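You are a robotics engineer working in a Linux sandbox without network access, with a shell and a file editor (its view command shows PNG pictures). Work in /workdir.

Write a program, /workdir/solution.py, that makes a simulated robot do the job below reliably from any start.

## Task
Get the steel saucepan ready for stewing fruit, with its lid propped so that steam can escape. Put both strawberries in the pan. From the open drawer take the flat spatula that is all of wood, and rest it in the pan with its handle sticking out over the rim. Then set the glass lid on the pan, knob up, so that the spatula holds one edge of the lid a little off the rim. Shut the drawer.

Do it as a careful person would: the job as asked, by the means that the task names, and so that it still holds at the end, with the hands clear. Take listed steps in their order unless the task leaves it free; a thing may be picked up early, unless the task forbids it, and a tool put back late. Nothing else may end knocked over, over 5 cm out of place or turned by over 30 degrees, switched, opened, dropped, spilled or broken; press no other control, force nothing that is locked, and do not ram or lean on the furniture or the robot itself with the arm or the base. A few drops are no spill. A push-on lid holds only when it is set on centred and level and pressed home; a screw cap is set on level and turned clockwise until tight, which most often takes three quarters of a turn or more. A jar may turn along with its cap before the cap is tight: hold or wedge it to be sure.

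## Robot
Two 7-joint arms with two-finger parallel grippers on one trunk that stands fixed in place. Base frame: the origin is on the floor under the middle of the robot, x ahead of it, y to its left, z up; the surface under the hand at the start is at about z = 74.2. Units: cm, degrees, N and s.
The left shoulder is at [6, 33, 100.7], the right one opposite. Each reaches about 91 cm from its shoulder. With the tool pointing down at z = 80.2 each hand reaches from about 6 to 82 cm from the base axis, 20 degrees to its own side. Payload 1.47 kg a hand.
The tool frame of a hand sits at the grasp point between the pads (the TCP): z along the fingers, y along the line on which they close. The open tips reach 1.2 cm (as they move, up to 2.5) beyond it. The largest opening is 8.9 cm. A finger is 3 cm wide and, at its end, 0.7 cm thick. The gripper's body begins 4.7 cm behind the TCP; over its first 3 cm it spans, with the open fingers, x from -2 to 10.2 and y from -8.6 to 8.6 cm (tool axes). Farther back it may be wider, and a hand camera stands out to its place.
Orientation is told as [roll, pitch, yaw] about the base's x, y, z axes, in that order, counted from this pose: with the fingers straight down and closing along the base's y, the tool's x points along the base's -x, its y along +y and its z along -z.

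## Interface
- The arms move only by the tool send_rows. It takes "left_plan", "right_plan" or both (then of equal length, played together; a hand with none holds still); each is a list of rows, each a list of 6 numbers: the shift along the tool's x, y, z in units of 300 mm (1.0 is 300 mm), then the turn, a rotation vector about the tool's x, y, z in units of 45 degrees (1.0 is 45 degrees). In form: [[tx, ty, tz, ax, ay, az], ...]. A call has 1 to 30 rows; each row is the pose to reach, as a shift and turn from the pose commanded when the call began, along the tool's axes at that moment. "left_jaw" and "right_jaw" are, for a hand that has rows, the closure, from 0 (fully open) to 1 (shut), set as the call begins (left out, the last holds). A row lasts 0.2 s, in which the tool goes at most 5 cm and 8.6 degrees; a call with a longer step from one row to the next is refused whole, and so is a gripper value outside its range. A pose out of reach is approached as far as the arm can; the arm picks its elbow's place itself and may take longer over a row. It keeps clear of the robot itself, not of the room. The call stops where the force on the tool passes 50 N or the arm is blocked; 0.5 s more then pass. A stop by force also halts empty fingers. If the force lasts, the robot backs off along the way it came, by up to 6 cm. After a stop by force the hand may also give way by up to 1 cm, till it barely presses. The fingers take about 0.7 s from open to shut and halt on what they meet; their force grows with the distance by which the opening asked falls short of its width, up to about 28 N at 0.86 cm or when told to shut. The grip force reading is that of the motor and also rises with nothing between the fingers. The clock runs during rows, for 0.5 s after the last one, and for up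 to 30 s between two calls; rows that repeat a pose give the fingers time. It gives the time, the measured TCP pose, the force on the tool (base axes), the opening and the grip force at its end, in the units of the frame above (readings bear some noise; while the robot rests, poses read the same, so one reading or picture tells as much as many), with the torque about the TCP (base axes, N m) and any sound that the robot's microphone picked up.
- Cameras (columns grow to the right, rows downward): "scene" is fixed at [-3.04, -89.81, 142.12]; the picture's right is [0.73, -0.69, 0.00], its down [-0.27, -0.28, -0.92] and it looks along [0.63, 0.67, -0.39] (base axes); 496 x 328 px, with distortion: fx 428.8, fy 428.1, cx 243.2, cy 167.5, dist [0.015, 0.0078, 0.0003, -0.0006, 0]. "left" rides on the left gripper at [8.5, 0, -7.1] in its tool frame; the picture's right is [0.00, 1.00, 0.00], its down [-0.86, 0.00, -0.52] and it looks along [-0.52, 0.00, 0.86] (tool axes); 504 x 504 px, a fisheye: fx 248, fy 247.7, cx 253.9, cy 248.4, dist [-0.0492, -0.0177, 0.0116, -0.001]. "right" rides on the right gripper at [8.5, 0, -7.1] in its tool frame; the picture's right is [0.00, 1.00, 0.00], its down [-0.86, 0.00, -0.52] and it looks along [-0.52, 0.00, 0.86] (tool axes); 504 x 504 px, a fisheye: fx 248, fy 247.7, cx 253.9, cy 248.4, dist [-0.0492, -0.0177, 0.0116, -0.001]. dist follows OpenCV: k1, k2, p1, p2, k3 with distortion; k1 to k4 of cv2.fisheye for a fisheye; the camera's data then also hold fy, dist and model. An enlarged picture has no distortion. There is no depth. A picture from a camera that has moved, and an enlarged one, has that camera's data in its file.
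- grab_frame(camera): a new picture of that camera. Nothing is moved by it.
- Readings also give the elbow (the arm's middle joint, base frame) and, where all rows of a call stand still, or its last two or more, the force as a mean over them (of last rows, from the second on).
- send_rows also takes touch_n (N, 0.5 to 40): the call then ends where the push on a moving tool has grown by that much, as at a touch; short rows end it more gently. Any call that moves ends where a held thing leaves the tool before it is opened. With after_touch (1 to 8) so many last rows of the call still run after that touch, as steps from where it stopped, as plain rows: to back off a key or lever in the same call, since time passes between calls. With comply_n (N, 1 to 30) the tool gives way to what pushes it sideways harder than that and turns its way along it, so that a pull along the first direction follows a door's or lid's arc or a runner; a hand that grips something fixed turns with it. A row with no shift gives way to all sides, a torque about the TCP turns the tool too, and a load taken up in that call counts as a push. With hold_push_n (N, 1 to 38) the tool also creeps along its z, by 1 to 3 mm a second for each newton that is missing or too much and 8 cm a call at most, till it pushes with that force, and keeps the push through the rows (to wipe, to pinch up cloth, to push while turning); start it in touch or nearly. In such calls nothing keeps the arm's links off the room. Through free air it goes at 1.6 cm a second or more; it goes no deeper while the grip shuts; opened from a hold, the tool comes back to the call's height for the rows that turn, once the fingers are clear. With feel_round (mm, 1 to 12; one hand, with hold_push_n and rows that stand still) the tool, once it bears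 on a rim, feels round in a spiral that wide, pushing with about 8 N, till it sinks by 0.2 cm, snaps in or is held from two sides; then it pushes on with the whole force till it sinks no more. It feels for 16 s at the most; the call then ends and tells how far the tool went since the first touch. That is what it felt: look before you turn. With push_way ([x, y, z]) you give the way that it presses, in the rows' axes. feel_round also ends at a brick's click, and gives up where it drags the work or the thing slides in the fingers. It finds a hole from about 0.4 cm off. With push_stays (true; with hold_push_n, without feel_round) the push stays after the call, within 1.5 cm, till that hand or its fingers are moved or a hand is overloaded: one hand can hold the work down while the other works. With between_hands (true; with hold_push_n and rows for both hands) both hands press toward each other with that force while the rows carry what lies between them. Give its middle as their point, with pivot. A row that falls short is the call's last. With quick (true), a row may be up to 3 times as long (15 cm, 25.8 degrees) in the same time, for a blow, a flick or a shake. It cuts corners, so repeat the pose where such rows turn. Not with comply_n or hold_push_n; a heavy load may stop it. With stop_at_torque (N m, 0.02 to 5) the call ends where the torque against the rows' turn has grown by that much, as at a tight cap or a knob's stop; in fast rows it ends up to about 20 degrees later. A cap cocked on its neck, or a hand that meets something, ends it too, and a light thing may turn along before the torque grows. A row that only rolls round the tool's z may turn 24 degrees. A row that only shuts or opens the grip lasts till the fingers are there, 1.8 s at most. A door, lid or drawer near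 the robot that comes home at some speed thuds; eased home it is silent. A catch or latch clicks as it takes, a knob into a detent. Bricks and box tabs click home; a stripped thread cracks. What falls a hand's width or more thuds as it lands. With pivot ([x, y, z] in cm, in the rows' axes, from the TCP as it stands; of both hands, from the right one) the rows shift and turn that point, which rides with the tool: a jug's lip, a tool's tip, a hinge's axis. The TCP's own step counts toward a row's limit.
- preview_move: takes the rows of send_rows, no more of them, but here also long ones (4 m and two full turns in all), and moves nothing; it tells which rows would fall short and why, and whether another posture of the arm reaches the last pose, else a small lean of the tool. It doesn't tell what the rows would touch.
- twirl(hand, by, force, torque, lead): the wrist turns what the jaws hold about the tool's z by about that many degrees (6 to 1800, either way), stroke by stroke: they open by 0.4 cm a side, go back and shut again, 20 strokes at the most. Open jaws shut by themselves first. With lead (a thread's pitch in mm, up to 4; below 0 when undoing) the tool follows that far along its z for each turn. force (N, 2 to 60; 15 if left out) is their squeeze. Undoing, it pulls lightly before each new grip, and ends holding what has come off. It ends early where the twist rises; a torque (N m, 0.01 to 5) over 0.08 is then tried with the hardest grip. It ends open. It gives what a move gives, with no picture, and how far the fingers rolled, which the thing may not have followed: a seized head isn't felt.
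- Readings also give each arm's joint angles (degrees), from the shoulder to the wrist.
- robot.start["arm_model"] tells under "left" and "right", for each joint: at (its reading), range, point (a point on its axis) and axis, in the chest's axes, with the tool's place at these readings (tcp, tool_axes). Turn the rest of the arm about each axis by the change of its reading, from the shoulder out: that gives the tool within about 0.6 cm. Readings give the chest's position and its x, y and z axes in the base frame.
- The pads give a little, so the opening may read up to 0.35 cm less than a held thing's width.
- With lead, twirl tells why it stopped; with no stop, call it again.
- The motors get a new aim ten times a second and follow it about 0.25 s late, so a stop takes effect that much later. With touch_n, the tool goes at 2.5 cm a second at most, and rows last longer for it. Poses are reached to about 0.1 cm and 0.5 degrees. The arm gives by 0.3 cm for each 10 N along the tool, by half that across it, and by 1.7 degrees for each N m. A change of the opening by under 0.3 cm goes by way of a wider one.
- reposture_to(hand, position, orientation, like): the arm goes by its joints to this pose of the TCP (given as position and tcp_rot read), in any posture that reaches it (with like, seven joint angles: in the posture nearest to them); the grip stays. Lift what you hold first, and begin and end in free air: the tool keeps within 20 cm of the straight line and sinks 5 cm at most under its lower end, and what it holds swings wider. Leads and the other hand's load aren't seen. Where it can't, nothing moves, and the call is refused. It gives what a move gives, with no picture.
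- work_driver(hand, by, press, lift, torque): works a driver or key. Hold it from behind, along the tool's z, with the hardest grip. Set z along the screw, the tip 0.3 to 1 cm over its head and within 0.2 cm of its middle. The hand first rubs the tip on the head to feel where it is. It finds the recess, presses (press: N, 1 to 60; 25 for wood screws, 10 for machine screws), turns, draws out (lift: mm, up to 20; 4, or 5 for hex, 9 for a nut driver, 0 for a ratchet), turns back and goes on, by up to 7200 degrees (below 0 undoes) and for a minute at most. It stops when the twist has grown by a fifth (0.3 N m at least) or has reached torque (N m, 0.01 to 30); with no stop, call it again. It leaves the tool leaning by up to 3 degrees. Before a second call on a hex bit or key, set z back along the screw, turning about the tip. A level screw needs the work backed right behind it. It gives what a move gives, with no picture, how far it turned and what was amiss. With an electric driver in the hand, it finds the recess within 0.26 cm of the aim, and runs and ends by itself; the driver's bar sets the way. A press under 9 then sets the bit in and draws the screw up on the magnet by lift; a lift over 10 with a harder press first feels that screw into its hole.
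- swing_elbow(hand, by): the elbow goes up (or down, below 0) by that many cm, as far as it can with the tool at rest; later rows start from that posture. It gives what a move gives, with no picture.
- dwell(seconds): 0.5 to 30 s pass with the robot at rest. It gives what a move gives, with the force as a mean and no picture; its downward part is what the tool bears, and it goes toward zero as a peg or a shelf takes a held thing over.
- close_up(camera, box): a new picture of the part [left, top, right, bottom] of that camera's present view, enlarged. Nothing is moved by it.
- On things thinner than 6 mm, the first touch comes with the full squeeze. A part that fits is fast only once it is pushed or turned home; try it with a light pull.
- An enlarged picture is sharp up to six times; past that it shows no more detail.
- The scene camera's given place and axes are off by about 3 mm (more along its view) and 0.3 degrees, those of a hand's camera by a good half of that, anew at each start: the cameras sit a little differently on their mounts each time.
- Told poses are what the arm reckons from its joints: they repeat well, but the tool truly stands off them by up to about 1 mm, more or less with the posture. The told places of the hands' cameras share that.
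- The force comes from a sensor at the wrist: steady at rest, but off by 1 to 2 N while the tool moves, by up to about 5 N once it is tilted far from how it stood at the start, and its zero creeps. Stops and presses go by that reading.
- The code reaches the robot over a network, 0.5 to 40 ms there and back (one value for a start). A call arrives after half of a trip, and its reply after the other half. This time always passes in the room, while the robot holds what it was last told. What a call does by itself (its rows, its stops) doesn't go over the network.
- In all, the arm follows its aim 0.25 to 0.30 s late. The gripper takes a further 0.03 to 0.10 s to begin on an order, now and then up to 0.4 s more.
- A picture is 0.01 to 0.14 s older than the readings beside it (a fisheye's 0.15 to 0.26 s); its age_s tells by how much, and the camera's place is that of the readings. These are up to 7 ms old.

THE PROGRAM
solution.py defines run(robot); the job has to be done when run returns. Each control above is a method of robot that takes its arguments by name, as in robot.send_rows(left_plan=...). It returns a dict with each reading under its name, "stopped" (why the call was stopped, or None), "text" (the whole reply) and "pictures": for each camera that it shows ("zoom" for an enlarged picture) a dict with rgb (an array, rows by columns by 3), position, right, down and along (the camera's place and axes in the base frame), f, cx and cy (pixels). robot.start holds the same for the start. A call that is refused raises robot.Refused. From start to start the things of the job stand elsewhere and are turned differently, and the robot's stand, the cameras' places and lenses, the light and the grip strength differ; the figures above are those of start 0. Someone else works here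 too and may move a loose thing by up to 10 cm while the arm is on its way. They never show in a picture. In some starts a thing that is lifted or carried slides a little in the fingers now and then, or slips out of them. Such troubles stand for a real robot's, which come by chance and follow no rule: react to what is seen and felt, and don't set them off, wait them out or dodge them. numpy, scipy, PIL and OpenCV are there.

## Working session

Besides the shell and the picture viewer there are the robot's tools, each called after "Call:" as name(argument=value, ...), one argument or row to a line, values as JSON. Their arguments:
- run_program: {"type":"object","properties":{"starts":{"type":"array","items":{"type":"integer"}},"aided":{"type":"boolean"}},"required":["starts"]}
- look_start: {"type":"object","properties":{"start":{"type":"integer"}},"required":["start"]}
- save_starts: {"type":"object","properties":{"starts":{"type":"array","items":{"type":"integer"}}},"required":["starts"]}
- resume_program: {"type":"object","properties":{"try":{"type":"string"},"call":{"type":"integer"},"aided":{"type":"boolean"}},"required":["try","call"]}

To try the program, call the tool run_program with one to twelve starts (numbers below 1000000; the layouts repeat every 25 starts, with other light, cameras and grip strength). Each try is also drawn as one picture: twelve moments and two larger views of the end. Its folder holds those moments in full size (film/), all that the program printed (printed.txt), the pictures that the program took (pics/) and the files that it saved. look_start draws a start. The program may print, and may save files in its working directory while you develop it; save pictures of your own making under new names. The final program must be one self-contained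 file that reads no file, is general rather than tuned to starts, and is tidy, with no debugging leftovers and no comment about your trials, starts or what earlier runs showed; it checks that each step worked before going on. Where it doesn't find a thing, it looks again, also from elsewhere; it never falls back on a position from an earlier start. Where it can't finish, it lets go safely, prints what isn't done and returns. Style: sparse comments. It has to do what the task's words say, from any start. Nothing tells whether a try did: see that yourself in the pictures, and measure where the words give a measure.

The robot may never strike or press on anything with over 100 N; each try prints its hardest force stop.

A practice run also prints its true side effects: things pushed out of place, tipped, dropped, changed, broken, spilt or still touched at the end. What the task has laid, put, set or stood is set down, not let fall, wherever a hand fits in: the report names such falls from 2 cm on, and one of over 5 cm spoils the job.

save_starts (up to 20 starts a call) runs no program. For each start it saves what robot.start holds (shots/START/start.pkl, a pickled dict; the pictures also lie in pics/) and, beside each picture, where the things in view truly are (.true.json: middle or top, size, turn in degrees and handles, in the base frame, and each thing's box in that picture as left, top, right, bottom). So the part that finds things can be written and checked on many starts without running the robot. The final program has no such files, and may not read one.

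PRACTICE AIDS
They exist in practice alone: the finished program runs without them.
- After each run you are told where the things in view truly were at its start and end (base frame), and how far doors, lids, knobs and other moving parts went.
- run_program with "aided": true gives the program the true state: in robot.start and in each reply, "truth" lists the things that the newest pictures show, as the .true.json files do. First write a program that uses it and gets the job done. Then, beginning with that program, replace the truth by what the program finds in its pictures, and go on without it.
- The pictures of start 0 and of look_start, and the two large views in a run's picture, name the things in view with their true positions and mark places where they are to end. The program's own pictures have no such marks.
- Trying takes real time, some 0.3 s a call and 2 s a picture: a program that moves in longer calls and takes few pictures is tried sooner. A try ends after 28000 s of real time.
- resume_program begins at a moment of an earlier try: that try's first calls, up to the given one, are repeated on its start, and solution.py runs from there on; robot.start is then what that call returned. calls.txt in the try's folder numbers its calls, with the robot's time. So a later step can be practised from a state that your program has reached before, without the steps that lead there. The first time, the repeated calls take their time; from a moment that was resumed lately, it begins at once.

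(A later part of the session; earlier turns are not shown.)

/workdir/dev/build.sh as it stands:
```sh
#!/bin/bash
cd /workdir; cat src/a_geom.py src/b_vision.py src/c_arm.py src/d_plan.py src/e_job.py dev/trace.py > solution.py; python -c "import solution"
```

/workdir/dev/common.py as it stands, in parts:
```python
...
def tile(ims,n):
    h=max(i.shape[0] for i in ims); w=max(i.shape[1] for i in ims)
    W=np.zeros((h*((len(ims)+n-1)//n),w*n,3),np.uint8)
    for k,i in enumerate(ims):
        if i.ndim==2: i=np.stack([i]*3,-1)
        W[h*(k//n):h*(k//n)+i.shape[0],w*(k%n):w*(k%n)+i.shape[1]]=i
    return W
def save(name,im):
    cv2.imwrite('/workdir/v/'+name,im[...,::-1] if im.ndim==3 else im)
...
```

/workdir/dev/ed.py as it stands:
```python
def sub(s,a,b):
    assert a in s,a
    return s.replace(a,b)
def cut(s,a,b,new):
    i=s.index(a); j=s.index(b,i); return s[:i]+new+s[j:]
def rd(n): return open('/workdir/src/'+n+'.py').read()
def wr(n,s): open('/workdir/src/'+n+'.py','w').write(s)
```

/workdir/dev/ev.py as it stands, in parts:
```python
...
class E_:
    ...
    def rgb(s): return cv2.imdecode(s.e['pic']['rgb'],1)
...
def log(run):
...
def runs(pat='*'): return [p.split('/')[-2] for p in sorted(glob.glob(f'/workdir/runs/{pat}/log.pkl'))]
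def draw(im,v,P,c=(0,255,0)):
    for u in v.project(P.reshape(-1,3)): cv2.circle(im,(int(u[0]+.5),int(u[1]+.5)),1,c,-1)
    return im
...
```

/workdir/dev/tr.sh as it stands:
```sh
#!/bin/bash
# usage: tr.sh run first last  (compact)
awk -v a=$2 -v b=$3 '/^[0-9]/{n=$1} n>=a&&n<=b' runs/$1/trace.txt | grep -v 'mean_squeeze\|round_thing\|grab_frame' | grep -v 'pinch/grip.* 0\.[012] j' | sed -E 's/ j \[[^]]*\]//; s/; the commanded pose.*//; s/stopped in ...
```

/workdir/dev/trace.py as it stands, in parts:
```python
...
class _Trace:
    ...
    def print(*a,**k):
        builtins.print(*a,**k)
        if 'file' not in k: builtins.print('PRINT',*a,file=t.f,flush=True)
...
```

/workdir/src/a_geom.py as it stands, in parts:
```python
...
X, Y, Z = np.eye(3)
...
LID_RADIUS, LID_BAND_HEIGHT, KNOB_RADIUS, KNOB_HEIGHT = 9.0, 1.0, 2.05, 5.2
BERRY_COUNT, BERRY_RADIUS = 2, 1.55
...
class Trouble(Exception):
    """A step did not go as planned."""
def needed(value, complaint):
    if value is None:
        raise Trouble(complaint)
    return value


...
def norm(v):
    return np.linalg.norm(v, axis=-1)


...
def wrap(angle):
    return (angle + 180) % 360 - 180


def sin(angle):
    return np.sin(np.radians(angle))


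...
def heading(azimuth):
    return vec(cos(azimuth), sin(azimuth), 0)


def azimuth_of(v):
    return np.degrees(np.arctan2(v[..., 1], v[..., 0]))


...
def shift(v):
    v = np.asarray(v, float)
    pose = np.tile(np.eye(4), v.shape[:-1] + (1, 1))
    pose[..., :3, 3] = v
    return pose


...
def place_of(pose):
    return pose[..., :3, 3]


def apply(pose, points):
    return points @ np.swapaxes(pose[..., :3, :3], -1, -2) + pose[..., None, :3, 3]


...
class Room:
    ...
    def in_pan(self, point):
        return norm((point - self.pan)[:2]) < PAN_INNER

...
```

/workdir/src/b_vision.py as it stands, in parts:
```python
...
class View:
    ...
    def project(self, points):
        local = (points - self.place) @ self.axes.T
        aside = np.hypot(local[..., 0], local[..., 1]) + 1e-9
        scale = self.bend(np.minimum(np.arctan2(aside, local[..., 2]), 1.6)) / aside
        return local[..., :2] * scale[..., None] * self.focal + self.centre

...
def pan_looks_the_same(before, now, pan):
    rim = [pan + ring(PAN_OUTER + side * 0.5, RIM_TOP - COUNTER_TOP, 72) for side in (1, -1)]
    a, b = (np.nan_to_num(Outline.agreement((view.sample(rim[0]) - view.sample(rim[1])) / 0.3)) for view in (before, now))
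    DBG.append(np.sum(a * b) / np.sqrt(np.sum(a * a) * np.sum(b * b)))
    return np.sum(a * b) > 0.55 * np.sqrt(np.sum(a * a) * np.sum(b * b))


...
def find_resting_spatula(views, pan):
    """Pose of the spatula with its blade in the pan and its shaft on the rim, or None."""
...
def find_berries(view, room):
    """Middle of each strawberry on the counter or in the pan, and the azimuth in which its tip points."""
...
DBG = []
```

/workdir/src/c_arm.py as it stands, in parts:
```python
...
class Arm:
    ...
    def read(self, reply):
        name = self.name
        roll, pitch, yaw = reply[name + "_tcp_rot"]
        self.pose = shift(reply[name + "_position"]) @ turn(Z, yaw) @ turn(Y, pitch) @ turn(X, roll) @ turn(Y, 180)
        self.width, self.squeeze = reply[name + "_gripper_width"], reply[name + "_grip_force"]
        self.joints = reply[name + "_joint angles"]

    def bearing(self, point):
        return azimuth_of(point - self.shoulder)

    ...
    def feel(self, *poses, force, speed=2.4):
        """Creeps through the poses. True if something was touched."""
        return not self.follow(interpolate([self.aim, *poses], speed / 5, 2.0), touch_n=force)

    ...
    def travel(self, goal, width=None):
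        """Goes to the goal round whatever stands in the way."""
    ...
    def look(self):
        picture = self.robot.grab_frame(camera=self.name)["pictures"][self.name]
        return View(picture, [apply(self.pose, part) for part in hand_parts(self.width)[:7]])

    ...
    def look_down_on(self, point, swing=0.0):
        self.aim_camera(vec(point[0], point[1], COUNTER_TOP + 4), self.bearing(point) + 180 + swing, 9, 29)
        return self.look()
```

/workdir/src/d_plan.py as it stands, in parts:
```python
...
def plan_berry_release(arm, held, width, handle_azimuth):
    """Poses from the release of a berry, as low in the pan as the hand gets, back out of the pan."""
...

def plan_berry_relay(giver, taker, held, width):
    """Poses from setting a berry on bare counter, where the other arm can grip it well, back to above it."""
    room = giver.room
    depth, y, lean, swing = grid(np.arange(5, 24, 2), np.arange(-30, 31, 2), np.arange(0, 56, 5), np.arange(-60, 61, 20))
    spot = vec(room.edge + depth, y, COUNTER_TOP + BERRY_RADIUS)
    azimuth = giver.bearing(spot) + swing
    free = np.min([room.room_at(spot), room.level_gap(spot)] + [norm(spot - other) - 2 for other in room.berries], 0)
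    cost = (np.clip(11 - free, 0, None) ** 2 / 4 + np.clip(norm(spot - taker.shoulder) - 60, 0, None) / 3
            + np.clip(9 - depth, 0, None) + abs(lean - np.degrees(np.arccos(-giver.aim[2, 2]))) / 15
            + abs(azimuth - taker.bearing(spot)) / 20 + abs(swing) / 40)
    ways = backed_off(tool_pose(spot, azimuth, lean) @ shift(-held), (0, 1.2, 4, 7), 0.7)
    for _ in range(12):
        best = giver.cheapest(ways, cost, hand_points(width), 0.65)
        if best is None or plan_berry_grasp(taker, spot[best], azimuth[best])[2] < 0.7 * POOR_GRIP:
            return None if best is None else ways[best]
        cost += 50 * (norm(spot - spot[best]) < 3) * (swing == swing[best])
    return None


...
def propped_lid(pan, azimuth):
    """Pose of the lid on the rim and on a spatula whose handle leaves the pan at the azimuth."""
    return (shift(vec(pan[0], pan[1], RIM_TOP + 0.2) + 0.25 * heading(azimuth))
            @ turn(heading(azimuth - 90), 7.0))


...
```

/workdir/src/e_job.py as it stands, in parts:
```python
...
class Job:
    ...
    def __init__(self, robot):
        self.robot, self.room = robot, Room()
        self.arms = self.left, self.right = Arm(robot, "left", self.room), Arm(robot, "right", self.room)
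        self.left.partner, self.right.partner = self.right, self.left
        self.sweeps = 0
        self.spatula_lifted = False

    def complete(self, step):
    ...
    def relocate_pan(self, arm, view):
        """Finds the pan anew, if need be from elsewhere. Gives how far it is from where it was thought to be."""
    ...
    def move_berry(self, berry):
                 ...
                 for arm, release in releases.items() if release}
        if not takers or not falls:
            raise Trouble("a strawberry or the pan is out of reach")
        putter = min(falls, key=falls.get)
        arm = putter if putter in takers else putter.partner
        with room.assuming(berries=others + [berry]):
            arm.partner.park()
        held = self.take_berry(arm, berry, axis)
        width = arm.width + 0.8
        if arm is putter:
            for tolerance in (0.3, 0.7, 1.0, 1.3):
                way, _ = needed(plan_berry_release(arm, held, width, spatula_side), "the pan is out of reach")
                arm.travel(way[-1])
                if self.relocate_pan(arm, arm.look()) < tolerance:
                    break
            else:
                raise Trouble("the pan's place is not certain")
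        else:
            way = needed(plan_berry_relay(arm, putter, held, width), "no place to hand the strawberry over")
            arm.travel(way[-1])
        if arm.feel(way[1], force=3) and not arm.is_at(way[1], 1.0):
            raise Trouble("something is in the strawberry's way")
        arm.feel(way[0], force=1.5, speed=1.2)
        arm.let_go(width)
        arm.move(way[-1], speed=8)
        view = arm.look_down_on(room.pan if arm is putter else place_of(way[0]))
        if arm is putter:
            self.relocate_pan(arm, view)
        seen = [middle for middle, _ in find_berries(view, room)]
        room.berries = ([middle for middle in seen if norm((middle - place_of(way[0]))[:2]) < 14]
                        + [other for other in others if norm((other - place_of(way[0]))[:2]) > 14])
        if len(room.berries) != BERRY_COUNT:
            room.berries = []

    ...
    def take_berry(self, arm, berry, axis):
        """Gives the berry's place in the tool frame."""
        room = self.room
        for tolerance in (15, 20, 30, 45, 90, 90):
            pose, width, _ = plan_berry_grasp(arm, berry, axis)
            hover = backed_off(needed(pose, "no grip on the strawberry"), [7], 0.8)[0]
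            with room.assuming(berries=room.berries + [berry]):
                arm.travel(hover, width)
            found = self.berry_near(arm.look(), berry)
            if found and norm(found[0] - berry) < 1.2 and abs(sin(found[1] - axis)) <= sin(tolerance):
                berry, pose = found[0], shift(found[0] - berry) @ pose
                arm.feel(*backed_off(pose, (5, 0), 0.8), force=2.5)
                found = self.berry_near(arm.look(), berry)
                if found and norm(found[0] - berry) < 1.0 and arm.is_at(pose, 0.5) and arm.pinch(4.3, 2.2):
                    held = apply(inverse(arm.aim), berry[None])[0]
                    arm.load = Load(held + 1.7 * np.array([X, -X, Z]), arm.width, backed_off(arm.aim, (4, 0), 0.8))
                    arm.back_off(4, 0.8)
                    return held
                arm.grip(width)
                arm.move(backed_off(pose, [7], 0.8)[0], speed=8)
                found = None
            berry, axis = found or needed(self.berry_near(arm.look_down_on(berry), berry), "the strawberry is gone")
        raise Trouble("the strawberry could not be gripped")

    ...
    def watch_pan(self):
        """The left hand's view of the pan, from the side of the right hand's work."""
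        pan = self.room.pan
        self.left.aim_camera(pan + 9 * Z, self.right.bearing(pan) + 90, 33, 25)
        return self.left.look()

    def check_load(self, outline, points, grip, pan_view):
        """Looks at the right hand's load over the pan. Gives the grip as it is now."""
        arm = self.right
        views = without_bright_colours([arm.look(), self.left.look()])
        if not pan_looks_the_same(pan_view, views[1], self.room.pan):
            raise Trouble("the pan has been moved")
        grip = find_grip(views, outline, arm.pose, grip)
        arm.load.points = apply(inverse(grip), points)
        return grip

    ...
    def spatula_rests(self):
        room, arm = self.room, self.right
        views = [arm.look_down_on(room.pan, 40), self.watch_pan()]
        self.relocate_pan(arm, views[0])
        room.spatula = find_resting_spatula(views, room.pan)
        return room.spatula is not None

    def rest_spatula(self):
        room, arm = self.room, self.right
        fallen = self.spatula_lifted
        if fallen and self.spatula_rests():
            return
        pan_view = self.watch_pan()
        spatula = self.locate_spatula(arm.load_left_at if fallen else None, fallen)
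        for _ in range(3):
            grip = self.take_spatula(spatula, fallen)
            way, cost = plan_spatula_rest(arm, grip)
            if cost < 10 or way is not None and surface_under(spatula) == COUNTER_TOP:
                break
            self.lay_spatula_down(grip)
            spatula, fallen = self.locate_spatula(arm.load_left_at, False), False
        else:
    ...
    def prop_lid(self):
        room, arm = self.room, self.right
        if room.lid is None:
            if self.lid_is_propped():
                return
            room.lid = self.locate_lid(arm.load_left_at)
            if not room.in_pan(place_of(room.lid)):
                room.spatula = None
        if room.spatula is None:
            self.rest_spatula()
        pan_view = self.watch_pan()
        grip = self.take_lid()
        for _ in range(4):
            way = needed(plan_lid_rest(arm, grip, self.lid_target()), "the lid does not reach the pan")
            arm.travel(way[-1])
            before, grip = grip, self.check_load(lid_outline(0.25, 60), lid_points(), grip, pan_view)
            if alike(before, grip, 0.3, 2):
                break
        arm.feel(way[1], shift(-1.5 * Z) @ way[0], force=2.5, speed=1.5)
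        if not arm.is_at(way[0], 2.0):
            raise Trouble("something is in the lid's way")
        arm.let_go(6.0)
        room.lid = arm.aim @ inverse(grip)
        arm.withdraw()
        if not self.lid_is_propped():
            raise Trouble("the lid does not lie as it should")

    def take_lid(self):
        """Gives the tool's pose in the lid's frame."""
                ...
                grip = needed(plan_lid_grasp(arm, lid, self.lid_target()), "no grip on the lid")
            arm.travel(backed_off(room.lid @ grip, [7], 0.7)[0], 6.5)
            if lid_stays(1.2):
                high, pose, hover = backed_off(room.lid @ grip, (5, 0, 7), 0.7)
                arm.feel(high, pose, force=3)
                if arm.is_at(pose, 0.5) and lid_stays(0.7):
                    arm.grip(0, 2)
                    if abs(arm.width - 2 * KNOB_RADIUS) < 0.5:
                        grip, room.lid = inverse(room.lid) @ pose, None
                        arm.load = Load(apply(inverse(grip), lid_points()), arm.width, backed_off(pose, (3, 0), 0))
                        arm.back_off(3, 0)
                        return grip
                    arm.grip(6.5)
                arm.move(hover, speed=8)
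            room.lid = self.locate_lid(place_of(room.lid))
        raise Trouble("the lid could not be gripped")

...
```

```bash
cd /workdir; cat > dev/pr.sh <<'E'
#!/bin/bash
for d in /workdir/runs/$1; do awk -v r=$(basename $d) '/^[0-9]/{n=$1} /PRINT/&&!/Done/{print r,n,$0}' $d/trace.txt; done
E
chmod +x dev/pr.sh; dev/pr.sh '025*'; dev/tr.sh 025_start23 54 130 150
```

```text
025_start10 108 PRINT rest_spatula: the right hand lost what it held
025_start23 113 PRINT put_berries_in: no place to hand the strawberry over
025_start23 165 PRINT put_berries_in: no place to hand the strawberry over
025_start23 211 PRINT put_berries_in: no place to hand the strawberry over
025_start23 255 PRINT put_berries_in: no place to hand the strawberry over
025_start23 301 PRINT put_berries_in: no place to hand the strawberry over
025_start23 306 PRINT Not done: both strawberries in the pan; spatula resting in the pan; lid propped on the spatula; drawer shut
025_start24 147 PRINT rest_spatula: the right hand lost what it held
025_start24 200 PRINT prop_lid: the right hand lost what it held
025_start24 240 PRINT prop_lid: the lid does not lie as it should
54 t79 aim_camera/T l [68.8,45.8,113.5] -0,29,-168 w 3.93 0.1
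  SEE berries (([81.4,48.7,92.6] 125.1)) | 7.79
57 t84 take_berry/T l [78.0,50.7,100.3] 0,35,147 w 5.61 0.0
  SEE berries (([81.2,48.5,92.6] 122.8)) | 7.99
59 t89 take_berry/feel l [80.5,48.7,94.0] 0,35,147 w 5.61 0.0
  SEE berries (([81.3,48.4,92.6] 89.7)) | 6.89
63 t93 pinch/grip l [80.6,48.7,94.1] 0,34,147 w 5.49 1.7
70 t101 pinch/grip l [80.6,48.7,94.1] 0,34,147 w 3.36 0.4
73 t104 pinch/grip l [80.5,48.7,94.1] 0,34,147 w 3.27 1.1
76 t107 pinch/grip l [80.5,48.7,94.1] 0,34,147 w 3.15 4.8
79 t110 back_off/move l [78.9,49.8,97.6] 0,34,147 w 3.15 5.7
  TRUE sb3.2 [79.5,49.9,95.8] -58.0 21
81 t115 move_berry/T l [65.4,23.9,100.5] -0,35,-146 w 3.15 5.1
  TRUE sb3.2 [65.5,24.4,98.5] 11.0 26
82 t118 move_berry/feel l [67.5,25.3,95.2] -0,35,-146 w 3.15 5.5
  TRUE sb3.2 [67.6,25.8,93.2] 11.0 26
83 t120 move_berry/feel l [67.8,25.6,94.3] -0,35,-146 w 3.15 5.0 STOP5 touch
  TRUE sb3.2 [67.8,26.1,92.3] 12.0 25
84 t121 let_go/grip l [67.8,25.6,94.3] -0,35,-146 w 3.93 0.1
  TRUE sb3.2 [67.9,25.9,92.3] 10.0 21
85 t123 move_berry/move l [65.6,24.1,100.4] -0,35,-146 w 3.93 0.0
87 t125 aim_camera/T l [55.5,27.1,113.6] 0,29,173 w 3.93 0.1
  SEE berries (([75.0,-15.1,92.6] -74.0) ([68.2,25.9,92.6] -174.6)) | 7.37 8.29
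  SEE berries (([75.1,-15.1,92.6] -119.0) ([68.2,25.8,92.6] -174.2)) | 7.43 8.19
91 t131 take_berry/T l [67.2,25.8,100.9] 0,9,-178 w 5.61 0.0
  SEE berries (([68.7,25.9,92.6] -167.5)) | 6.67
93 t135 take_berry/feel l [68.5,25.9,94.0] 0,9,-179 w 5.61 0.0
  SEE berries (([69.1,25.9,92.6] 135.8)) | 4.14
  TRUE sb3.2 [67.9,25.8,92.3] 8.0 21
107 t150 pinch/grip l [68.5,25.9,94.0] 0,9,-179 w 3.24 1.3
110 t153 pinch/grip l [68.5,25.9,94.0] 0,9,-179 w 3.12 5.3
113 t156 back_off/move l [68.0,25.9,98.0] 0,10,-179 w 3.12 5.6
  TRUE sb3.2 [67.4,25.9,96.2] 8.0 21
PRINT put_berries_in: no place to hand the sb over
114 t160 recover/feel l [68.5,25.9,94.0] 0,9,-179 w 3.12 5.1 STOP10 touch
  TRUE sb3.2 [67.9,25.8,92.3] 8.0 19
115 t162 let_go/grip l [68.5,25.9,94.0] 0,9,-179 w 4.44 0.0
  TRUE sb3.2 [67.8,25.8,92.3] 9.0 21
116 t164 withdraw/move l [68.5,25.9,99.9] 0,9,-179 w 4.44 0.1
118 t167 park/T l [40.0,46.0,117.8] 0,10,-160 w 4.44 0.1
119 t170 sweep/move l [49.0,7.1,120.9] 0,32,-179 w 0.48 0.0
121 t173 sweep/move l [61.9,35.0,120.9] 0,30,-180 w 0.48 0.0
123 t176 sweep/move l [40.0,45.9,117.8] 0,10,-159 w 0.48 0.1
124 t179 sweep/move r [49.1,-6.9,121.0] 0,32,179 w 0.45 0.1
126 t181 sweep/move r [62.0,-35.0,121.1] 0,30,180 w 0.45 0.1
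128 t184 sweep/move r [40.0,-45.9,117.9] 0,10,160 w 0.45 0.1
130 t187 aim_camera/T r [59.9,-15.4,113.6] -0,30,-162 w 0.45 0.0
```

```bash
cd /workdir; dev/tr.sh 025_start24 125 275 150
```

```text
  SEE flat_spatula [47.3,-11.0,74.8] az-177 el0 tilt0 | 0.60 0.54
  SEE spatula_again [47.3,-11.0,74.8] az-177 el0 tilt0 | 0.60 0.54
126 t188 close_on_spatula/grip r [38.6,-11.5,76.8] 0,-0,-176 w 1.23 28.1
127 t194 lift_spatula/move r [28.8,-11.4,104.7] 0,-20,-176 w 1.23 27.7
  TRUE spat [36.7,-11.0,99.7] 4.0 20
129 t198 lay_spatula_down/T r [53.3,-30.6,97.6] 0,0,-177 w 1.23 27.8
  TRUE spat [62.4,-30.2,95.6] 3.0 1
130 t201 lay_spatula_down/feel r [53.3,-30.6,93.6] 0,-0,-177 w 1.23 27.5 STOP13 touch
  TRUE spat [62.4,-30.2,91.6] 3.0 2
131 t202 let_go/grip r [53.3,-30.6,93.6] 0,-0,-177 w 2.8 0.1
  TRUE spat [62.4,-30.2,91.6] 3.0 0
132 t204 back_off/move r [53.3,-30.6,99.5] 0,-0,-177 w 2.8 0.1
134 t205 aim_camera/T r [49.7,-30.8,113.6] -0,30,-177 w 2.8 0.1
  SEE flat_spatula [62.5,-30.0,91.6] az-177 el0 tilt0 | 0.64
137 t208 close_on_spatula/T r [48.8,-30.7,99.8] -0,49,-176 w 2.63 0.0
  SEE flat_spatula [62.3,-30.2,91.6] az-177 el0 tilt0 | 0.64 0.64
  SEE spatula_again [62.3,-30.2,91.6] az-177 el0 tilt0 | 0.64 0.64
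139 t212 close_on_spatula/feel r [51.6,-30.8,94.9] -0,49,-176 w 2.63 0.0
140 t214 close_on_spatula/feel r [52.2,-30.7,93.8] -0,49,-176 w 2.63 0.0 STOP8 touch
141 t214 close_on_spatula/move r [52.2,-30.7,93.8] -0,49,-176 w 2.63 0.1
  SEE flat_spatula [62.2,-30.2,91.6] az-177 el0 tilt0 | 0.63 0.63
  SEE spatula_again [62.2,-30.2,91.6] az-177 el0 tilt0 | 0.63 0.63
143 t216 close_on_spatula/grip r [52.2,-30.7,93.8] -0,49,-176 w 1.29 28.0
144 t217 lift_spatula/move r [51.1,-30.8,97.7] -0,49,-176 w 1.23 27.6
  TRUE spat [61.2,-30.2,94.3] 4.0 10
146 t221 rest_spatula/T r [63.4,-11.4,108.8] 1,43,-127 w 0.0 21.0 STOP15 left-tool
  TRUE sb3.4 [74.0,8.5,92.6] -3.0 39
  TRUE saucepan17.8 [67.5,3.5,95.9] -145.0 0
  TRUE sb3.2 [76.6,5.5,92.8] -21.0 21
  TRUE spat [68.5,-7.0,91.6] 24.0 180
147 t222 rest_spatula/T r [63.1,-11.1,108.4] 1,43,-127 w 0.0 20.3
PRINT rest_spatula: the right hand lost what it held
148 t223 let_go/grip r [63.0,-11.1,108.4] 1,43,-127 w 1.01 0.1
150 t225 aim_camera/T r [66.0,0.1,114.3] -15,22,-168 w 1.01 0.0
  SEE pan [74.4,8.5,91.0] | 0.58 0.46
  SEE resting_spatula None | 0.10
154 t226 aim_camera/T l [57.3,34.3,114.1] 15,60,139 w 3.92 0.0
157 t228 aim_camera/T r [57.5,-8.9,113.5] 0,30,-154 w 1.01 0.0
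160 t230 aim_camera/T r [66.3,-11.7,115.2] -15,15,-162 w 1.01 0.0
163 t233 aim_camera/T r [60.8,-0.3,115.1] 14,15,-147 w 1.01 0.0
  SEE flat_spatula [68.5,-7.0,91.6] az-157 el0 tilt0 | 0.61
  SEE stray_spatula [68.5,-7.0,91.3] az-157 el-1 tilt1 | 0.62
166 t236 close_on_spatula/T r [55.9,-12.5,99.7] -0,49,-156 w 2.6 0.1
  SEE flat_spatula [68.1,-7.3,91.6] az-156 el0 tilt0 | 0.66 0.66
  SEE spatula_again [68.1,-7.3,91.6] az-156 el0 tilt0 | 0.66 0.66
168 t240 close_on_spatula/feel r [58.3,-11.6,94.8] -0,49,-156 w 2.6 0.1
169 t242 close_on_spatula/feel r [58.9,-11.3,93.8] -0,49,-156 w 2.6 0.0 STOP8 touch
170 t243 close_on_spatula/move r [58.9,-11.3,93.8] -0,49,-156 w 2.6 0.4
  SEE flat_spatula [68.3,-7.1,91.6] az-156 el0 tilt0 | 0.65 0.65
  SEE spatula_again [68.3,-7.1,91.6] az-156 el0 tilt0 | 0.65 0.65
172 t245 close_on_spatula/grip r [58.9,-11.3,93.8] -0,49,-156 w 1.29 28.1
173 t246 lift_spatula/move r [57.9,-11.7,97.6] 0,49,-156 w 1.23 28.0
  TRUE spat [67.5,-7.5,94.4] 24.0 172
175 t250 rest_spatula/T r [65.0,-7.6,108.4] 0,42,-119 w 1.23 27.8
  TRUE spat [69.9,0.9,103.2] 60.0 161
  SEE ooks_the_same 1.0 | 0.96
  SEE grip [25.4,-0.0,1.8] az180 el59 tilt59 | 0.09 0.61
179 t252 rest_spatula/T r [64.7,-8.0,107.9] -0,52,-120 w 1.23 27.6
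  TRUE spat [70.0,1.0,104.5] 60.0 169
  SEE ooks_the_same 1.0 | 0.97
  SEE grip [25.4,-0.0,1.8] az180 el59 tilt59 | 0.60 0.61
182 t253 rest_spatula/move r [65.9,-5.9,108.2] 0,37,-119 w 1.23 28.1
  TRUE spat [70.6,2.1,102.2] 60.0 156
183 t257 rest_spatula/feel r [67.3,-3.6,106.4] -0,27,-119 w 1.23 28.2 STOP16 touch
  TRUE spat [71.5,3.6,99.3] 60.0 149
184 t258 let_go/grip r [67.3,-3.6,106.5] -0,27,-119 w 3.0 0.1
  TRUE spat [71.6,4.0,99.0] 60.0 149
185 t260 withdraw/move r [67.3,-3.6,112.5] -0,27,-120 w 3.0 0.0
187 t262 aim_camera/T r [66.0,0.5,114.5] -15,22,-168 w 3.0 0.0
  SEE pan [74.3,8.4,91.0] | 0.38 0.45
  SEE resting_spatula [71.6,3.7,99.2] az-120 el30 tilt30 | 0.59
192 t267 take_lid/T r [61.4,-46.5,102.6] -0,50,166 w 6.52 0.1
  SEE flat_lid [66.2,-48.0,91.0] az0 el0 tilt0 | 0.55 0.50
194 t271 take_lid/feel r [65.2,-47.8,96.9] -0,50,166 w 6.52 0.2
  SEE flat_lid [66.2,-47.8,91.0] az0 el0 tilt0 | 0.58 0.55
196 t272 take_lid/grip r [65.1,-47.7,97.0] -0,50,166 F [0.1,0.7,3.5] w 4.03 28.0
  TRUE lid [66.3,-48.1,93.9] -94.0 0
197 t273 back_off/move r [65.1,-47.7,99.9] 0,50,166 F [-0.6,0.3,-2.2] w 4.03 27.6
  TRUE lid [66.3,-48.1,96.8] -94.0 0
199 t275 prop_lid/T r [65.1,-48.0,112.0] -0,50,165 F [-0.9,-0.4,2.2] w 0.0 23.1 STOP7 left-tool
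  TRUE lid [66.4,-48.1,93.9] -95.0 0
200 t276 prop_lid/T r [65.1,-47.8,111.6] -0,50,165 w 0.0 23.0
PRINT prop_lid: the right hand lost what it held
201 t278 let_go/grip r [65.1,-47.8,111.6] -0,50,165 w 1.01 0.1
203 t281 aim_camera/T r [65.8,0.6,114.3] -15,22,-168 w 1.01 0.0
  SEE raised_lid None | 0.23 0.13
  SEE resting_spatula [71.6,3.8,99.2] az-120 el30 tilt30 | 0.59
207 t284 aim_camera/T r [53.5,-44.8,113.5] 0,30,166 w 1.01 0.1
210 t286 aim_camera/T r [59.0,-50.5,116.1] -15,7,142 w 1.01 0.0
213 t288 aim_camera/T r [61.0,-42.1,116.0] 14,7,-170 w 1.01 0.1
  SEE flat_lid [66.5,-48.0,91.0] az0 el0 tilt0 | 0.46 0.39 0.14 0.09 0.12 0.05
216 t292 aim_camera/T r [65.8,0.7,114.3] -15,22,-168 w 1.01 0.0
  SEE pan [74.2,8.8,91.0] | 0.41 0.42
  SEE resting_spatula [71.5,3.9,99.4] az-120 el29 tilt29 | 0.59
220 t293 aim_camera/T l [57.0,34.5,114.1] 15,60,139 w 3.92 0.0
223 t297 take_lid/T r [61.8,-46.6,102.6] 0,50,166 w 6.47 0.0
  SEE flat_lid [66.5,-47.8,91.0] az0 el0 tilt0 | 0.56 0.50
225 t301 take_lid/feel r [65.6,-47.6,97.0] 0,50,166 w 6.47 0.1
  SEE flat_lid [66.4,-48.1,91.0] az0 el0 tilt0 | 0.58 0.56
227 t303 take_lid/grip r [65.7,-47.6,97.0] 0,50,166 F [-1.5,-0.6,3.7] w 4.03 27.6
  TRUE lid [66.6,-47.9,93.9] -95.0 0
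228 t304 back_off/move r [65.7,-47.6,99.9] -0,50,166 F [-0.5,-0.1,-2.0] w 4.03 27.9
  TRUE lid [66.6,-47.9,96.8] -95.0 0
230 t310 prop_lid/T r [73.4,9.0,113.3] 4,43,-144 F [-1.0,0.3,-2.2] w 4.03 27.9
  TRUE lid [74.0,9.2,110.0] -49.0 5
231 t311 prop_lid/T r [73.4,9.0,111.6] 4,44,-144 w 4.03 28.0
  TRUE lid [74.0,9.2,108.2] -49.0 5
  TRUE lid [74.0,9.2,107.9] -50.0 5
  SEE ooks_the_same 1.0 | 0.87
  SEE grip [-0.8,0.5,5.9] az-14 el50 tilt50 | 0.13 0.15
234 t316 prop_lid/feel r [73.4,9.0,107.1] 4,44,-145 F [-0.8,0.4,-2.7] w 4.03 28.1 STOP17 touch
  TRUE lid [74.1,9.3,103.7] -49.0 3
235 t317 let_go/grip r [73.5,9.0,107.1] 5,43,-144 w 5.96 0.1
  TRUE lid [74.4,10.1,103.2] -50.0 0
236 t318 withdraw/move r [73.4,9.0,113.1] 5,43,-144 w 5.96 0.0
238 t321 aim_camera/T r [65.8,1.1,114.5] -14,22,-167 w 5.96 0.0
  SEE raised_lid [74.4,10.0,100.6] az-0 el-1 tilt2 | 0.28 0.33
  SEE resting_spatula [71.6,3.8,99.2] az-120 el31 tilt31 | 0.53
PRINT prop_lid: the lid does not lie as it should
243 t323 take_lid/T r [70.4,7.6,112.4] 0,48,-147 w 6.47 0.1
  SEE raised_lid [74.3,10.1,100.8] az-0 el-1 tilt2 | 0.28 0.34
246 t328 take_lid/feel r [73.7,9.7,106.8] 2,47,-146 w 6.47 0.1
  SEE raised_lid [74.2,10.0,100.8] az-0 el-3 tilt3 | 0.32 0.31
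249 t330 take_lid/grip r [73.7,9.7,106.8] 2,47,-146 w 4.03 27.7
250 t331 back_off/move r [73.6,9.7,109.8] 2,47,-146 F [-0.6,0.2,-2.7] w 4.03 27.9
  TRUE lid [74.4,10.2,106.2] -50.0 0
252 t332 prop_lid/T r [73.5,8.8,111.5] 6,45,-144 F [-1.0,0.3,-2.4] w 4.03 26.9
  TRUE lid [74.3,9.0,107.9] -51.0 4
  SEE ooks_the_same 1.0 | 0.67
  SEE grip [-0.8,-0.4,5.9] az34 el51 tilt51 | 0.19 0.20
255 t336 prop_lid/feel r [73.6,8.8,107.3] 6,45,-144 F [-0.6,0.7,-2.1] w 4.03 28.1 STOP16 touch
  TRUE lid [74.3,9.0,103.6] -52.0 3
256 t337 let_go/grip r [73.5,8.8,107.3] 6,45,-144 w 5.96 0.1
  TRUE lid [74.4,9.0,103.4] -52.0 4
257 t339 withdraw/move r [73.5,8.7,113.3] 6,45,-144 w 5.96 0.1
259 t341 aim_camera/T r [65.9,0.9,114.2] -15,22,-168 w 5.96 0.0
  SEE raised_lid [74.1,8.8,100.8] az-0 el-5 tilt5 | 0.28 0.34
  SEE resting_spatula [71.7,3.8,99.2] az-121 el31 tilt31 | 0.48
263 t344 park/T l [39.9,46.0,117.8] 0,9,-159 w 3.92 0.0
265 t348 shut_drawer/T r [19.6,-3.6,92.4] 0,12,-147 w 0.48 0.0
266 t352 shut_drawer/feel r [20.0,-3.4,85.4] 0,11,-148 w 0.48 0.0
267 t359 shut_drawer/feel r [33.3,-3.3,85.1] 0,34,-169 F [-2.0,0.3,-0.5] w 0.48 0.0
  TRUE centre top drawer [57.1,14.3,76.5] None None
268 t365 shut_drawer/feel r [46.8,-3.0,84.4] -0,55,179 F [-3.6,-1.0,0.8] w 0.48 1.1
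  TRUE centre top drawer [70.7,14.3,76.5] None None
269 t367 shut_drawer/feel r [49.9,-3.0,84.5] -0,55,179 w 0.48 0.1
  TRUE centre top drawer [74.5,14.3,76.5] None None
270 t370 shut_drawer/feel r [51.8,-3.0,84.5] -0,55,179 w 0.48 0.0 heard: click STOP11 touch
  TRUE centre top drawer [75.7,14.3,76.5] None None
271 t372 back_off/move r [45.3,-3.0,89.0] -0,55,180 w 0.48 0.1
273 t376 park/T r [40.0,-45.8,118.0] -0,10,160 w 0.48 0.1
PRINT Done.
cpu 25.967662539
```

```bash
cd /workdir; cat > dev/t3.py <<'E'
exec(open('/workdir/dev/ev.py').read())
ims=[]
for e in log('025_start23'):
    if e.n in (89,92,94,60):
        view=e.view; t=e.T['strawberry3.2']; c=np.array(t['centre']); u=np.int32(view.project(c))
        red = ndimage.binary_fill_holes(ndimage.binary_opening(view.redness > 0.5, iterations=2))
        darkness = np.nanmedian(view.colour[..., 0]) - view.colour[..., 0] + np.clip(-2 * view.redness - 0.2, 0, 0.4)
        lv=ndimage.binary_closing(ndimage.binary_opening(red | (darkness > 0.8)), iterations=2) & ~red
        sl=np.s_[u[1]-75:u[1]+75,u[0]-75:u[0]+75]
        m=np.uint8(np.dstack([red*255,lv*255,0*lv]))
        ims+=[e.rgb[sl],m[sl]]
save('a.png',tile(ims,8))
E
python dev/t3.py 2>&1 | tail -12;  dev/tr.sh 025_start10 100 125 150
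```

```text
100 t134 close_on_spatula/T r [38.2,-21.9,83.7] 0,0,-179 w 2.57 0.1
  SEE flat_spatula [49.2,-21.8,74.8] az179 el0 tilt0 | 0.62 0.62
  SEE spatula_again [49.2,-21.8,74.8] az179 el0 tilt0 | 0.62 0.62
102 t137 close_on_spatula/feel r [38.7,-21.8,77.9] 0,0,179 w 2.57 0.1
103 t139 close_on_spatula/feel r [38.7,-21.7,76.7] 0,0,179 w 2.57 0.1 STOP7 touch
104 t140 close_on_spatula/move r [38.7,-21.8,76.8] 0,0,179 w 2.57 0.0
  SEE flat_spatula [48.5,-22.1,74.8] az179 el0 tilt0 | 0.59 0.59
  SEE spatula_again [48.5,-22.1,74.8] az179 el0 tilt0 | 0.59 0.59
106 t141 close_on_spatula/grip r [38.7,-21.8,76.8] 0,0,179 w 1.27 28.1
107 t145 lift_spatula/move r [34.9,-21.8,91.7] 0,-19,179 w 0.0 22.6 STOP15 left-tool
  TRUE spat [44.1,-21.5,74.8] -1.0 0
108 t146 lift_spatula/move r [35.0,-21.8,91.6] 0,-19,179 w 0.0 23.0
PRINT rest_spatula: the right hand lost what it held
109 t148 let_go/grip r [35.0,-21.8,91.6] 0,-19,179 w 1.0 0.0
111 t150 aim_camera/T r [63.6,9.0,113.7] -14,29,-145 w 1.0 0.1
  SEE pan [69.8,18.6,91.0] | 0.52 0.42
  SEE resting_spatula None | 0.15
116 t154 look_for_spatula/T r [36.4,-21.7,104.9] -0,12,179 w 2.59 0.0
119 t156 look_for_spatula/T r [41.3,-13.9,105.0] 0,0,179 w 2.59 0.0
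122 t158 look_for_spatula/T r [41.3,-29.8,104.9] 0,0,179 w 2.59 0.1
  SEE flat_spatula [44.1,-21.4,74.8] az179 el0 tilt0 | 0.59
  SEE stray_spatula [43.5,-21.4,74.7] az179 el-1 tilt1 | 0.52
125 t163 close_on_spatula/T r [37.9,-21.1,83.7] 0,-0,178 w 2.59 0.1
```

View /workdir/v/a.png

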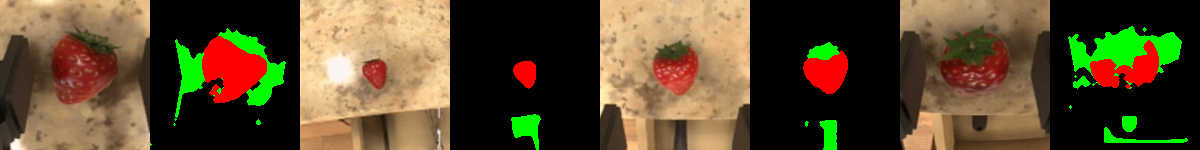

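```bash
cd /workdir; python - <<'E'
exec(open('/workdir/dev/ed.py').read())
s=rd('b_vision')
s=sub(s,"    red = ndimage.binary_fill_holes(ndimage.binary_opening(view.redness > 0.5, iterations=2))\n",
"""    red = ndimage.binary_opening(view.redness > 0.5, iterations=2)
    red = ndimage.binary_fill_holes(ndimage.binary_dilation(red, iterations=8, mask=view.redness > 0.35))
""")
wr('b_vision',s)
s=rd('d_plan')
s=sub(s,"def plan_berry_relay(giver, taker, held, width):","def plan_berry_relay(giver, held, axis, width):")
s=sub(s,"    room = giver.room\n    depth, y, lean, swing","    room, taker = giver.room, giver.partner\n    depth, y, lean, swing")
s=sub(s,"    azimuth = giver.bearing(spot) + swing\n","    azimuth = giver.bearing(spot) + swing\n    axis = axis + azimuth - azimuth_of(giver.aim[:3, 0])\n")
s=sub(s,"abs(azimuth - taker.bearing(spot)) / 20","abs(wrap(2 * (axis - taker.bearing(spot)))) / 30")
s=sub(s,"spot[best], azimuth[best])[2]","spot[best], axis[best])[2]")
s=sub(s,"RIM_TOP + 0.2) + 0.25 * heading","RIM_TOP + 0.2) + 0.4 * heading")
wr('d_plan',s)
s=rd('e_job')
s=cut(s,"        width = arm.width + 0.8\n","        if arm.feel(way[1], force=3)",'''        width = arm.width + 0.8
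        way = None if arm is putter or self.relays >= 2 * BERRY_COUNT else plan_berry_relay(arm, held, axis, width)
        if way is None:
            for tolerance in (0.3, 0.7, 1.0, 1.3):
                way, _ = needed(plan_berry_release(arm, held, width, spatula_side), "the pan is out of reach")
                arm.travel(way[-1])
                if self.relocate_pan(arm, arm.look()) < tolerance:
                    break
            else:
                raise Trouble("the pan's place is not certain")
        else:
            self.relays += 1
        self.set_berry_down(arm, way, width)

    def set_berry_down(self, arm, way, width):
        room, spot = self.room, place_of(way[0])
        arm.travel(way[-1])
''')
s=cut(s,"        view = arm.look_down_on(room.pan if arm is putter","        if len(room.berries) != BERRY_COUNT:",'''        view = arm.look_down_on(room.pan if room.in_pan(spot) else spot)
        if room.in_pan(spot):
            self.relocate_pan(arm, view)
        room.berries = ([middle for middle, _ in find_berries(view, room) if norm((middle - spot)[:2]) < 14]
                        + [other for other in room.berries if norm((other - spot)[:2]) > 14])
''')
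s=sub(s,"        self.sweeps = 0\n        self.spatula_lifted = False\n","        self.sweeps = self.relays = 0\n        self.spatula_lifted = False\n        self.pan_view = None\n")
s=sub(s,"for tolerance in (15, 20, 30, 45, 90, 90):","for leeway in (1.0, 1.2, 1.4, 1.7, 2.0, 2.0):")
s=sub(s,"abs(sin(found[1] - axis)) <= sin(tolerance):","abs(sin(found[1] - axis)) <= leeway ** 2 / 4:")
s=sub(s,"norm(found[0] - berry) < 1.0 and arm.is_at","norm(found[0] - berry) < leeway and arm.is_at")
s=sub(s,"def check_load(self, outline, points, grip, pan_view):","def check_load(self, outline, points, grip):")
s=sub(s,"pan_looks_the_same(pan_view,","pan_looks_the_same(self.pan_view,")
s=s.replace(", grip, pan_view)",", grip)")
s=sub(s,"        pan_view = self.watch_pan()\n        spatula =","        self.pan_view = self.watch_pan()\n        spatula =")
s=sub(s,"        pan_view = self.watch_pan()\n        grip = self.take_lid()","        grip = self.take_lid()")
s=sub(s,"        self.relocate_pan(arm, views[0])\n        room.spatula = find_resting_spatula(views, room.pan)\n","        self.relocate_pan(arm, views[0])\n        room.spatula, self.pan_view = find_resting_spatula(views, room.pan), views[1]\n")
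s=sub(s,"""                        grip, room.lid = inverse(room.lid) @ pose, None
""","""                        grip, room.lid = inverse(room.lid) @ pose, None
                        grip = grip @ shift(apply(inverse(grip), KNOB_HEIGHT * Z[None])[0] * Y)
""")
wr('e_job',s)
E
cat > dev/t3.py <<'E'
exec(open('/workdir/dev/ev.py').read())
from multiprocessing import Pool
def f(run):
    cv2.setNumThreads(1); R=[]; bad=[]
    for e in log(run):
        if ('berr' in e.who or 'sweep' in e.who) and len(R)<40:
            v=e.view; bs=[t for k,t in e.T.items() if k.startswith('straw')]
            k=0 if 'sweep' in e.who else (1 if e.pose[2,3]>108 else 2 if e.pose[2,3]>96 else 3) if 'take_berry' in e.who else 4 if 'look_down' in e.who else -1
            if k<0: continue
            F=find_berries(v,e.room)
            if k in(1,2,3) and F: F=[min(F,key=lambda b:norm((b[0]-v.place-(8*heading(azimuth_of(e.pose[:3,0])) if k==1 else 0))[:2]))]
            if k and not F: bad.append((run,e.n,'none'))
            for m,a in F:
                t=min(bs,key=lambda t:norm(m-t['centre'])); d=norm((m-t['centre'])[:2])
                if d>1.6: bad.append((run,e.n,k,round(float(d),1)))
                else: R.append((k,d,abs(wrap(2*(a-t['yaw']))/2)))
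    return R,bad
with Pool(2) as P: O=P.map(f,runs('02[1-5]*'))
R=np.array(sum([o[0] for o in O],[])); print(sum([o[1] for o in O],[]))
for k in range(5):
    a=R[R[:,0]==k][:,1:]; print(k,len(a),a.mean(0),np.percentile(a,90,axis=0),a.max(0))
E
cp dev/t3.py dev/berrytest.py; python dev/t3.py 2>&1 | tail -12; dev/build.sh
```

```text
[('021_start17', 57, 4, 1.9), ('021_start17', 232, 0, 1.9), ('021_start17', 239, 0, 1.7), ('021_start2', 93, 0, 2.3), ('022_start4', 13, 0, 1.9), ('023_start13', 144, 4, 4.2), ('023_start14', 13, 0, 1.8), ('023_start16', 13, 0, 1.9), ('023_start16', 13, 0, 1.9), ('023_start16', 15, 0, 1.7), ('023_start17', 55, 4, 1.9), ('023_start18', 105, 0, 1.8), ('023_start19', 13, 0, 1.7), ('023_start23', 87, 0, 1.7), ('024_start9', 116, 0, 1.7), ('025_start13', 132, 4, 4.0), ('025_start13', 135, 4, 3.8), ('025_start14', 13, 0, 1.7), ('025_start16', 13, 0, 2.3), ('025_start16', 13, 0, 2.4), ('025_start17', 57, 4, 1.7), ('025_start21', 163, 'none'), ('025_start22', 65, 4, 2.5)]
0 293 [ 0.61 14.47] [ 1.06 34.52] [ 1.56 87.79]
1 72 [0.46 4.94] [0.62 7.91] [ 1.33 57.76]
2 103 [0.44 2.15] [0.71 4.59] [ 1.26 25.66]
3 101 [ 0.59 20.26] [ 1.05 54.1 ] [ 1.46 85.88]
4 246 [ 0.51 10.96] [ 0.83 25.27] [ 1.58 84.59]
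```

```bash
cd /workdir; dev/tr.sh 025_start21 156 172 150;  dev/tr.sh 025_start22 60 66 150; cat > dev/t3.py <<'E'
exec(open('/workdir/dev/ev.py').read())
ims=[]
for r,n in (('025_start21',163),('025_start22',65),('025_start13',132)):
    e=[e for e in log(r) if e.n==n][0]; im=e.rgb.copy()
    for m,a in find_berries(e.view,e.room): draw(im,e.view,m)
    ims.append(im)
save('a.png',tile(ims,3))
E
python dev/t3.py
```

```text
  SEE pan [79.7,-13.7,91.0] | 0.34 0.61
157 t227 move_berry/feel r [82.5,-10.7,96.3] -0,34,-135 F [0.9,2.0,-1.8] w 3.12 4.5
  TRUE sb3.4 [83.3,-10.0,95.0] -142.0 20
158 t229 move_berry/feel r [82.6,-10.6,94.8] -0,34,-135 F [1.0,2.0,-1.7] w 3.12 4.9
  TRUE sb3.4 [83.5,-9.9,93.5] -142.0 20
159 t230 let_go/grip r [82.6,-10.6,94.8] -0,34,-135 F [1.0,2.0,-1.5] w 3.96 0.2
  TRUE sb3.4 [84.1,-9.7,93.1] -142.0 13
160 t232 move_berry/move r [81.2,-12.0,105.0] -0,34,-135 F [1.5,2.2,-2.2] w 3.96 0.1
  TRUE sb3.4 [84.6,-10.4,92.9] -137.0 46
162 t234 aim_camera/T r [67.4,-16.8,113.5] -0,29,-165 w 3.96 0.1
  SEE pan [79.5,-13.6,91.0] | 0.63 0.38
  SEE berries (([84.9,-10.5,92.6] 107.6) ([81.4,-13.3,92.6] -158.7)) | 8.74 8.38
165 t238 aim_camera/T l [70.3,15.9,114.2] 15,59,122 w 4.0 0.0
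168 t241 look_for_spatula/T r [41.3,-36.4,100.9] -0,11,-180 w 2.56 0.1
  SEE flat_spatula [49.7,-37.4,74.8] az-176 el0 tilt0 | 0.59
171 t244 close_on_spatula/T r [41.9,-37.8,83.8] -0,0,-176 w 2.56 0.2
  SEE flat_spatula [49.7,-37.4,74.8] az-176 el0 tilt0 | 0.58 0.58
  SEE spatula_again [49.7,-37.4,74.8] az-176 el0 tilt0 | 0.58 0.58
61 t80 aim_camera/T l [47.3,12.1,113.5] -0,30,153 w 3.95 0.1
  SEE pan [58.9,6.9,91.0] | 0.62 0.50
  SEE berries (([57.3,7.2,92.6] 145.8) ([74.5,46.1,92.6] 154.3)) | 9.04 5.19
64 t83 aim_camera/T l [62.4,44.1,113.5] 0,30,-169 w 3.95 0.0
  SEE berries (([74.7,46.6,92.6] 118.2)) | 7.69
```

View /workdir/v/a.png

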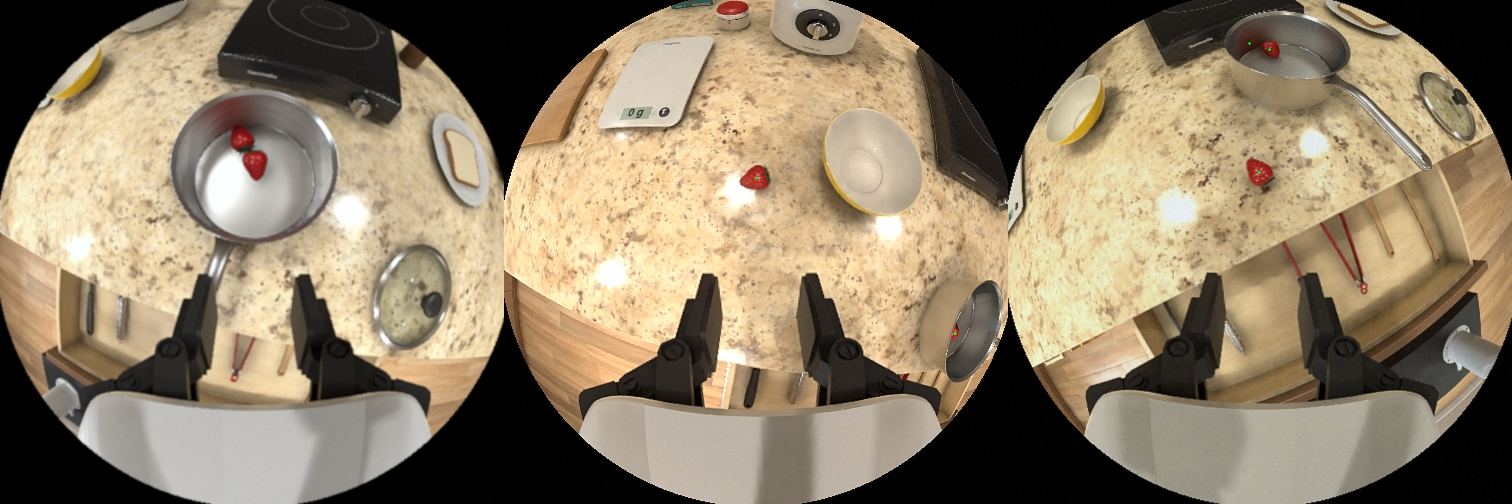

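```bash
cd /workdir; python - <<'E'
exec(open('/workdir/dev/ed.py').read())
s=rd('b_vision')
s=cut(s,"    red = ndimage.binary_opening(view.redness > 0.5","    darkness =",
"""    reddest = ndimage.maximum_filter(ndimage.gaussian_filter(view.redness, 2), 61)
    red = ndimage.binary_fill_holes(ndimage.binary_opening(view.redness > np.maximum(reddest / 2, 0.45), iterations=2))
""")
wr('b_vision',s)
E
python dev/berrytest.py 2>&1 | tail -12; cat > dev/t3.py <<'E'
exec(open('/workdir/dev/ev.py').read())
for r,n in (('025_start21',163),('025_start13',132),('025_start23',94)):
    e=[e for e in log(r) if e.n==n][0]; DBG.clear(); print(find_berries(e.view,e.room),DBG, ndimage.gaussian_filter(e.view.redness,2).max())
e=[e for e in log('025_start21') if e.n==163][0]; print(e.view.redness[100:150:4,220:250:5])
from multiprocessing import Pool
def f(run):
    R=[]
    for e in log(run):
        if 'take_berry' in e.who and e.pose[2,3]<96 and len(R)<4:
            DBG.clear(); F=find_berries(e.view,e.room); R.append(DBG[np.argmin([norm(m-place_of(e.pose)) for m,a in F])] if F else 0)
    return R
with Pool(2) as P: print(np.sort(sum(P.map(f,runs('02[1-5]*')),[]))[:12])
E
python dev/t3.py
```

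```text
[('021_start17', 57, 4, 1.9), ('021_start17', 232, 0, 2.1), ('021_start17', 239, 0, 1.7), ('021_start2', 93, 0, 2.2), ('022_start17', 56, 4, 1.6), ('022_start4', 13, 0, 1.8), ('023_start14', 13, 0, 1.9), ('023_start16', 13, 0, 2.0), ('023_start16', 13, 0, 2.0), ('023_start16', 15, 0, 1.7), ('023_start17', 55, 4, 1.9), ('023_start18', 105, 0, 1.8), ('023_start23', 13, 0, 1.6), ('023_start23', 87, 0, 1.7), ('024_start9', 116, 0, 1.8), ('025_start14', 13, 0, 1.7), ('025_start16', 13, 0, 2.3), ('025_start16', 13, 0, 2.3), ('025_start17', 57, 4, 1.7)]
0 276 [ 0.62 16.54] [ 1.03 48.32] [ 1.59 87.07]
1 73 [0.47 6.08] [ 0.63 12.87] [ 1.32 38.45]
2 104 [0.48 3.74] [0.76 7.72] [ 1.36 20.53]
3 103 [ 0.67 26.38] [ 1.18 70.6 ] [ 1.52 89.85]
4 248 [ 0.51 12.33] [ 0.83 44.75] [ 1.51 81.64]
[(array([ 84.95, -10.53,  92.55]), np.float64(149.74775313179052)), (array([ 81.45, -13.28,  92.55]), np.float64(-157.38270251576745))] [np.float64(7.601512374155562), np.float64(7.753687855556952)] 1.3733038805659237
[(array([ 88.5 , -10.98,  92.55]), np.float64(-165.21317519483938)), (array([67.65,  1.64, 92.55]), np.float64(11.94222632486669))] [np.float64(8.182113249761102), np.float64(8.18673674394403)] 1.1502627991199414
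[(array([69.2 , 25.93, 92.55]), np.float64(146.9883402480006))] [np.float64(3.102592502923523)] 1.4347399572283592
[[ 0.05  0.25  0.42  0.41  0.35  0.26]
 [ 0.46  0.5   0.5   0.43  0.33  0.24]
 [ 0.42  0.45  0.46  0.44  0.37  0.28]
 [ 0.35  0.44  0.49  0.46  0.35  0.26]
 [ 0.34  0.43  0.47  0.45  0.38  0.29]
 [ 0.31  0.4   0.49  0.47  0.41  0.29]
 [ 0.29  0.41  0.44  0.67  0.6   0.26]
 [ 0.24  0.28  0.29  1.34  1.35  0.78]
 [ 0.14  0.03  0.09  1.45  1.45  1.46]
 [-0.03 -0.07  0.32  1.44  0.8   1.2 ]
 [-0.06 -0.05  0.49  0.98  0.82  0.88]
 [-0.05 -0.04  0.29  0.96  1.02  1.07]
 [-0.04 -0.05 -0.03  0.61  0.61  0.04]]
[2.57 2.8  2.88 3.05 3.1  3.21 3.21 3.22 3.36 3.39 3.42 3.43]
```

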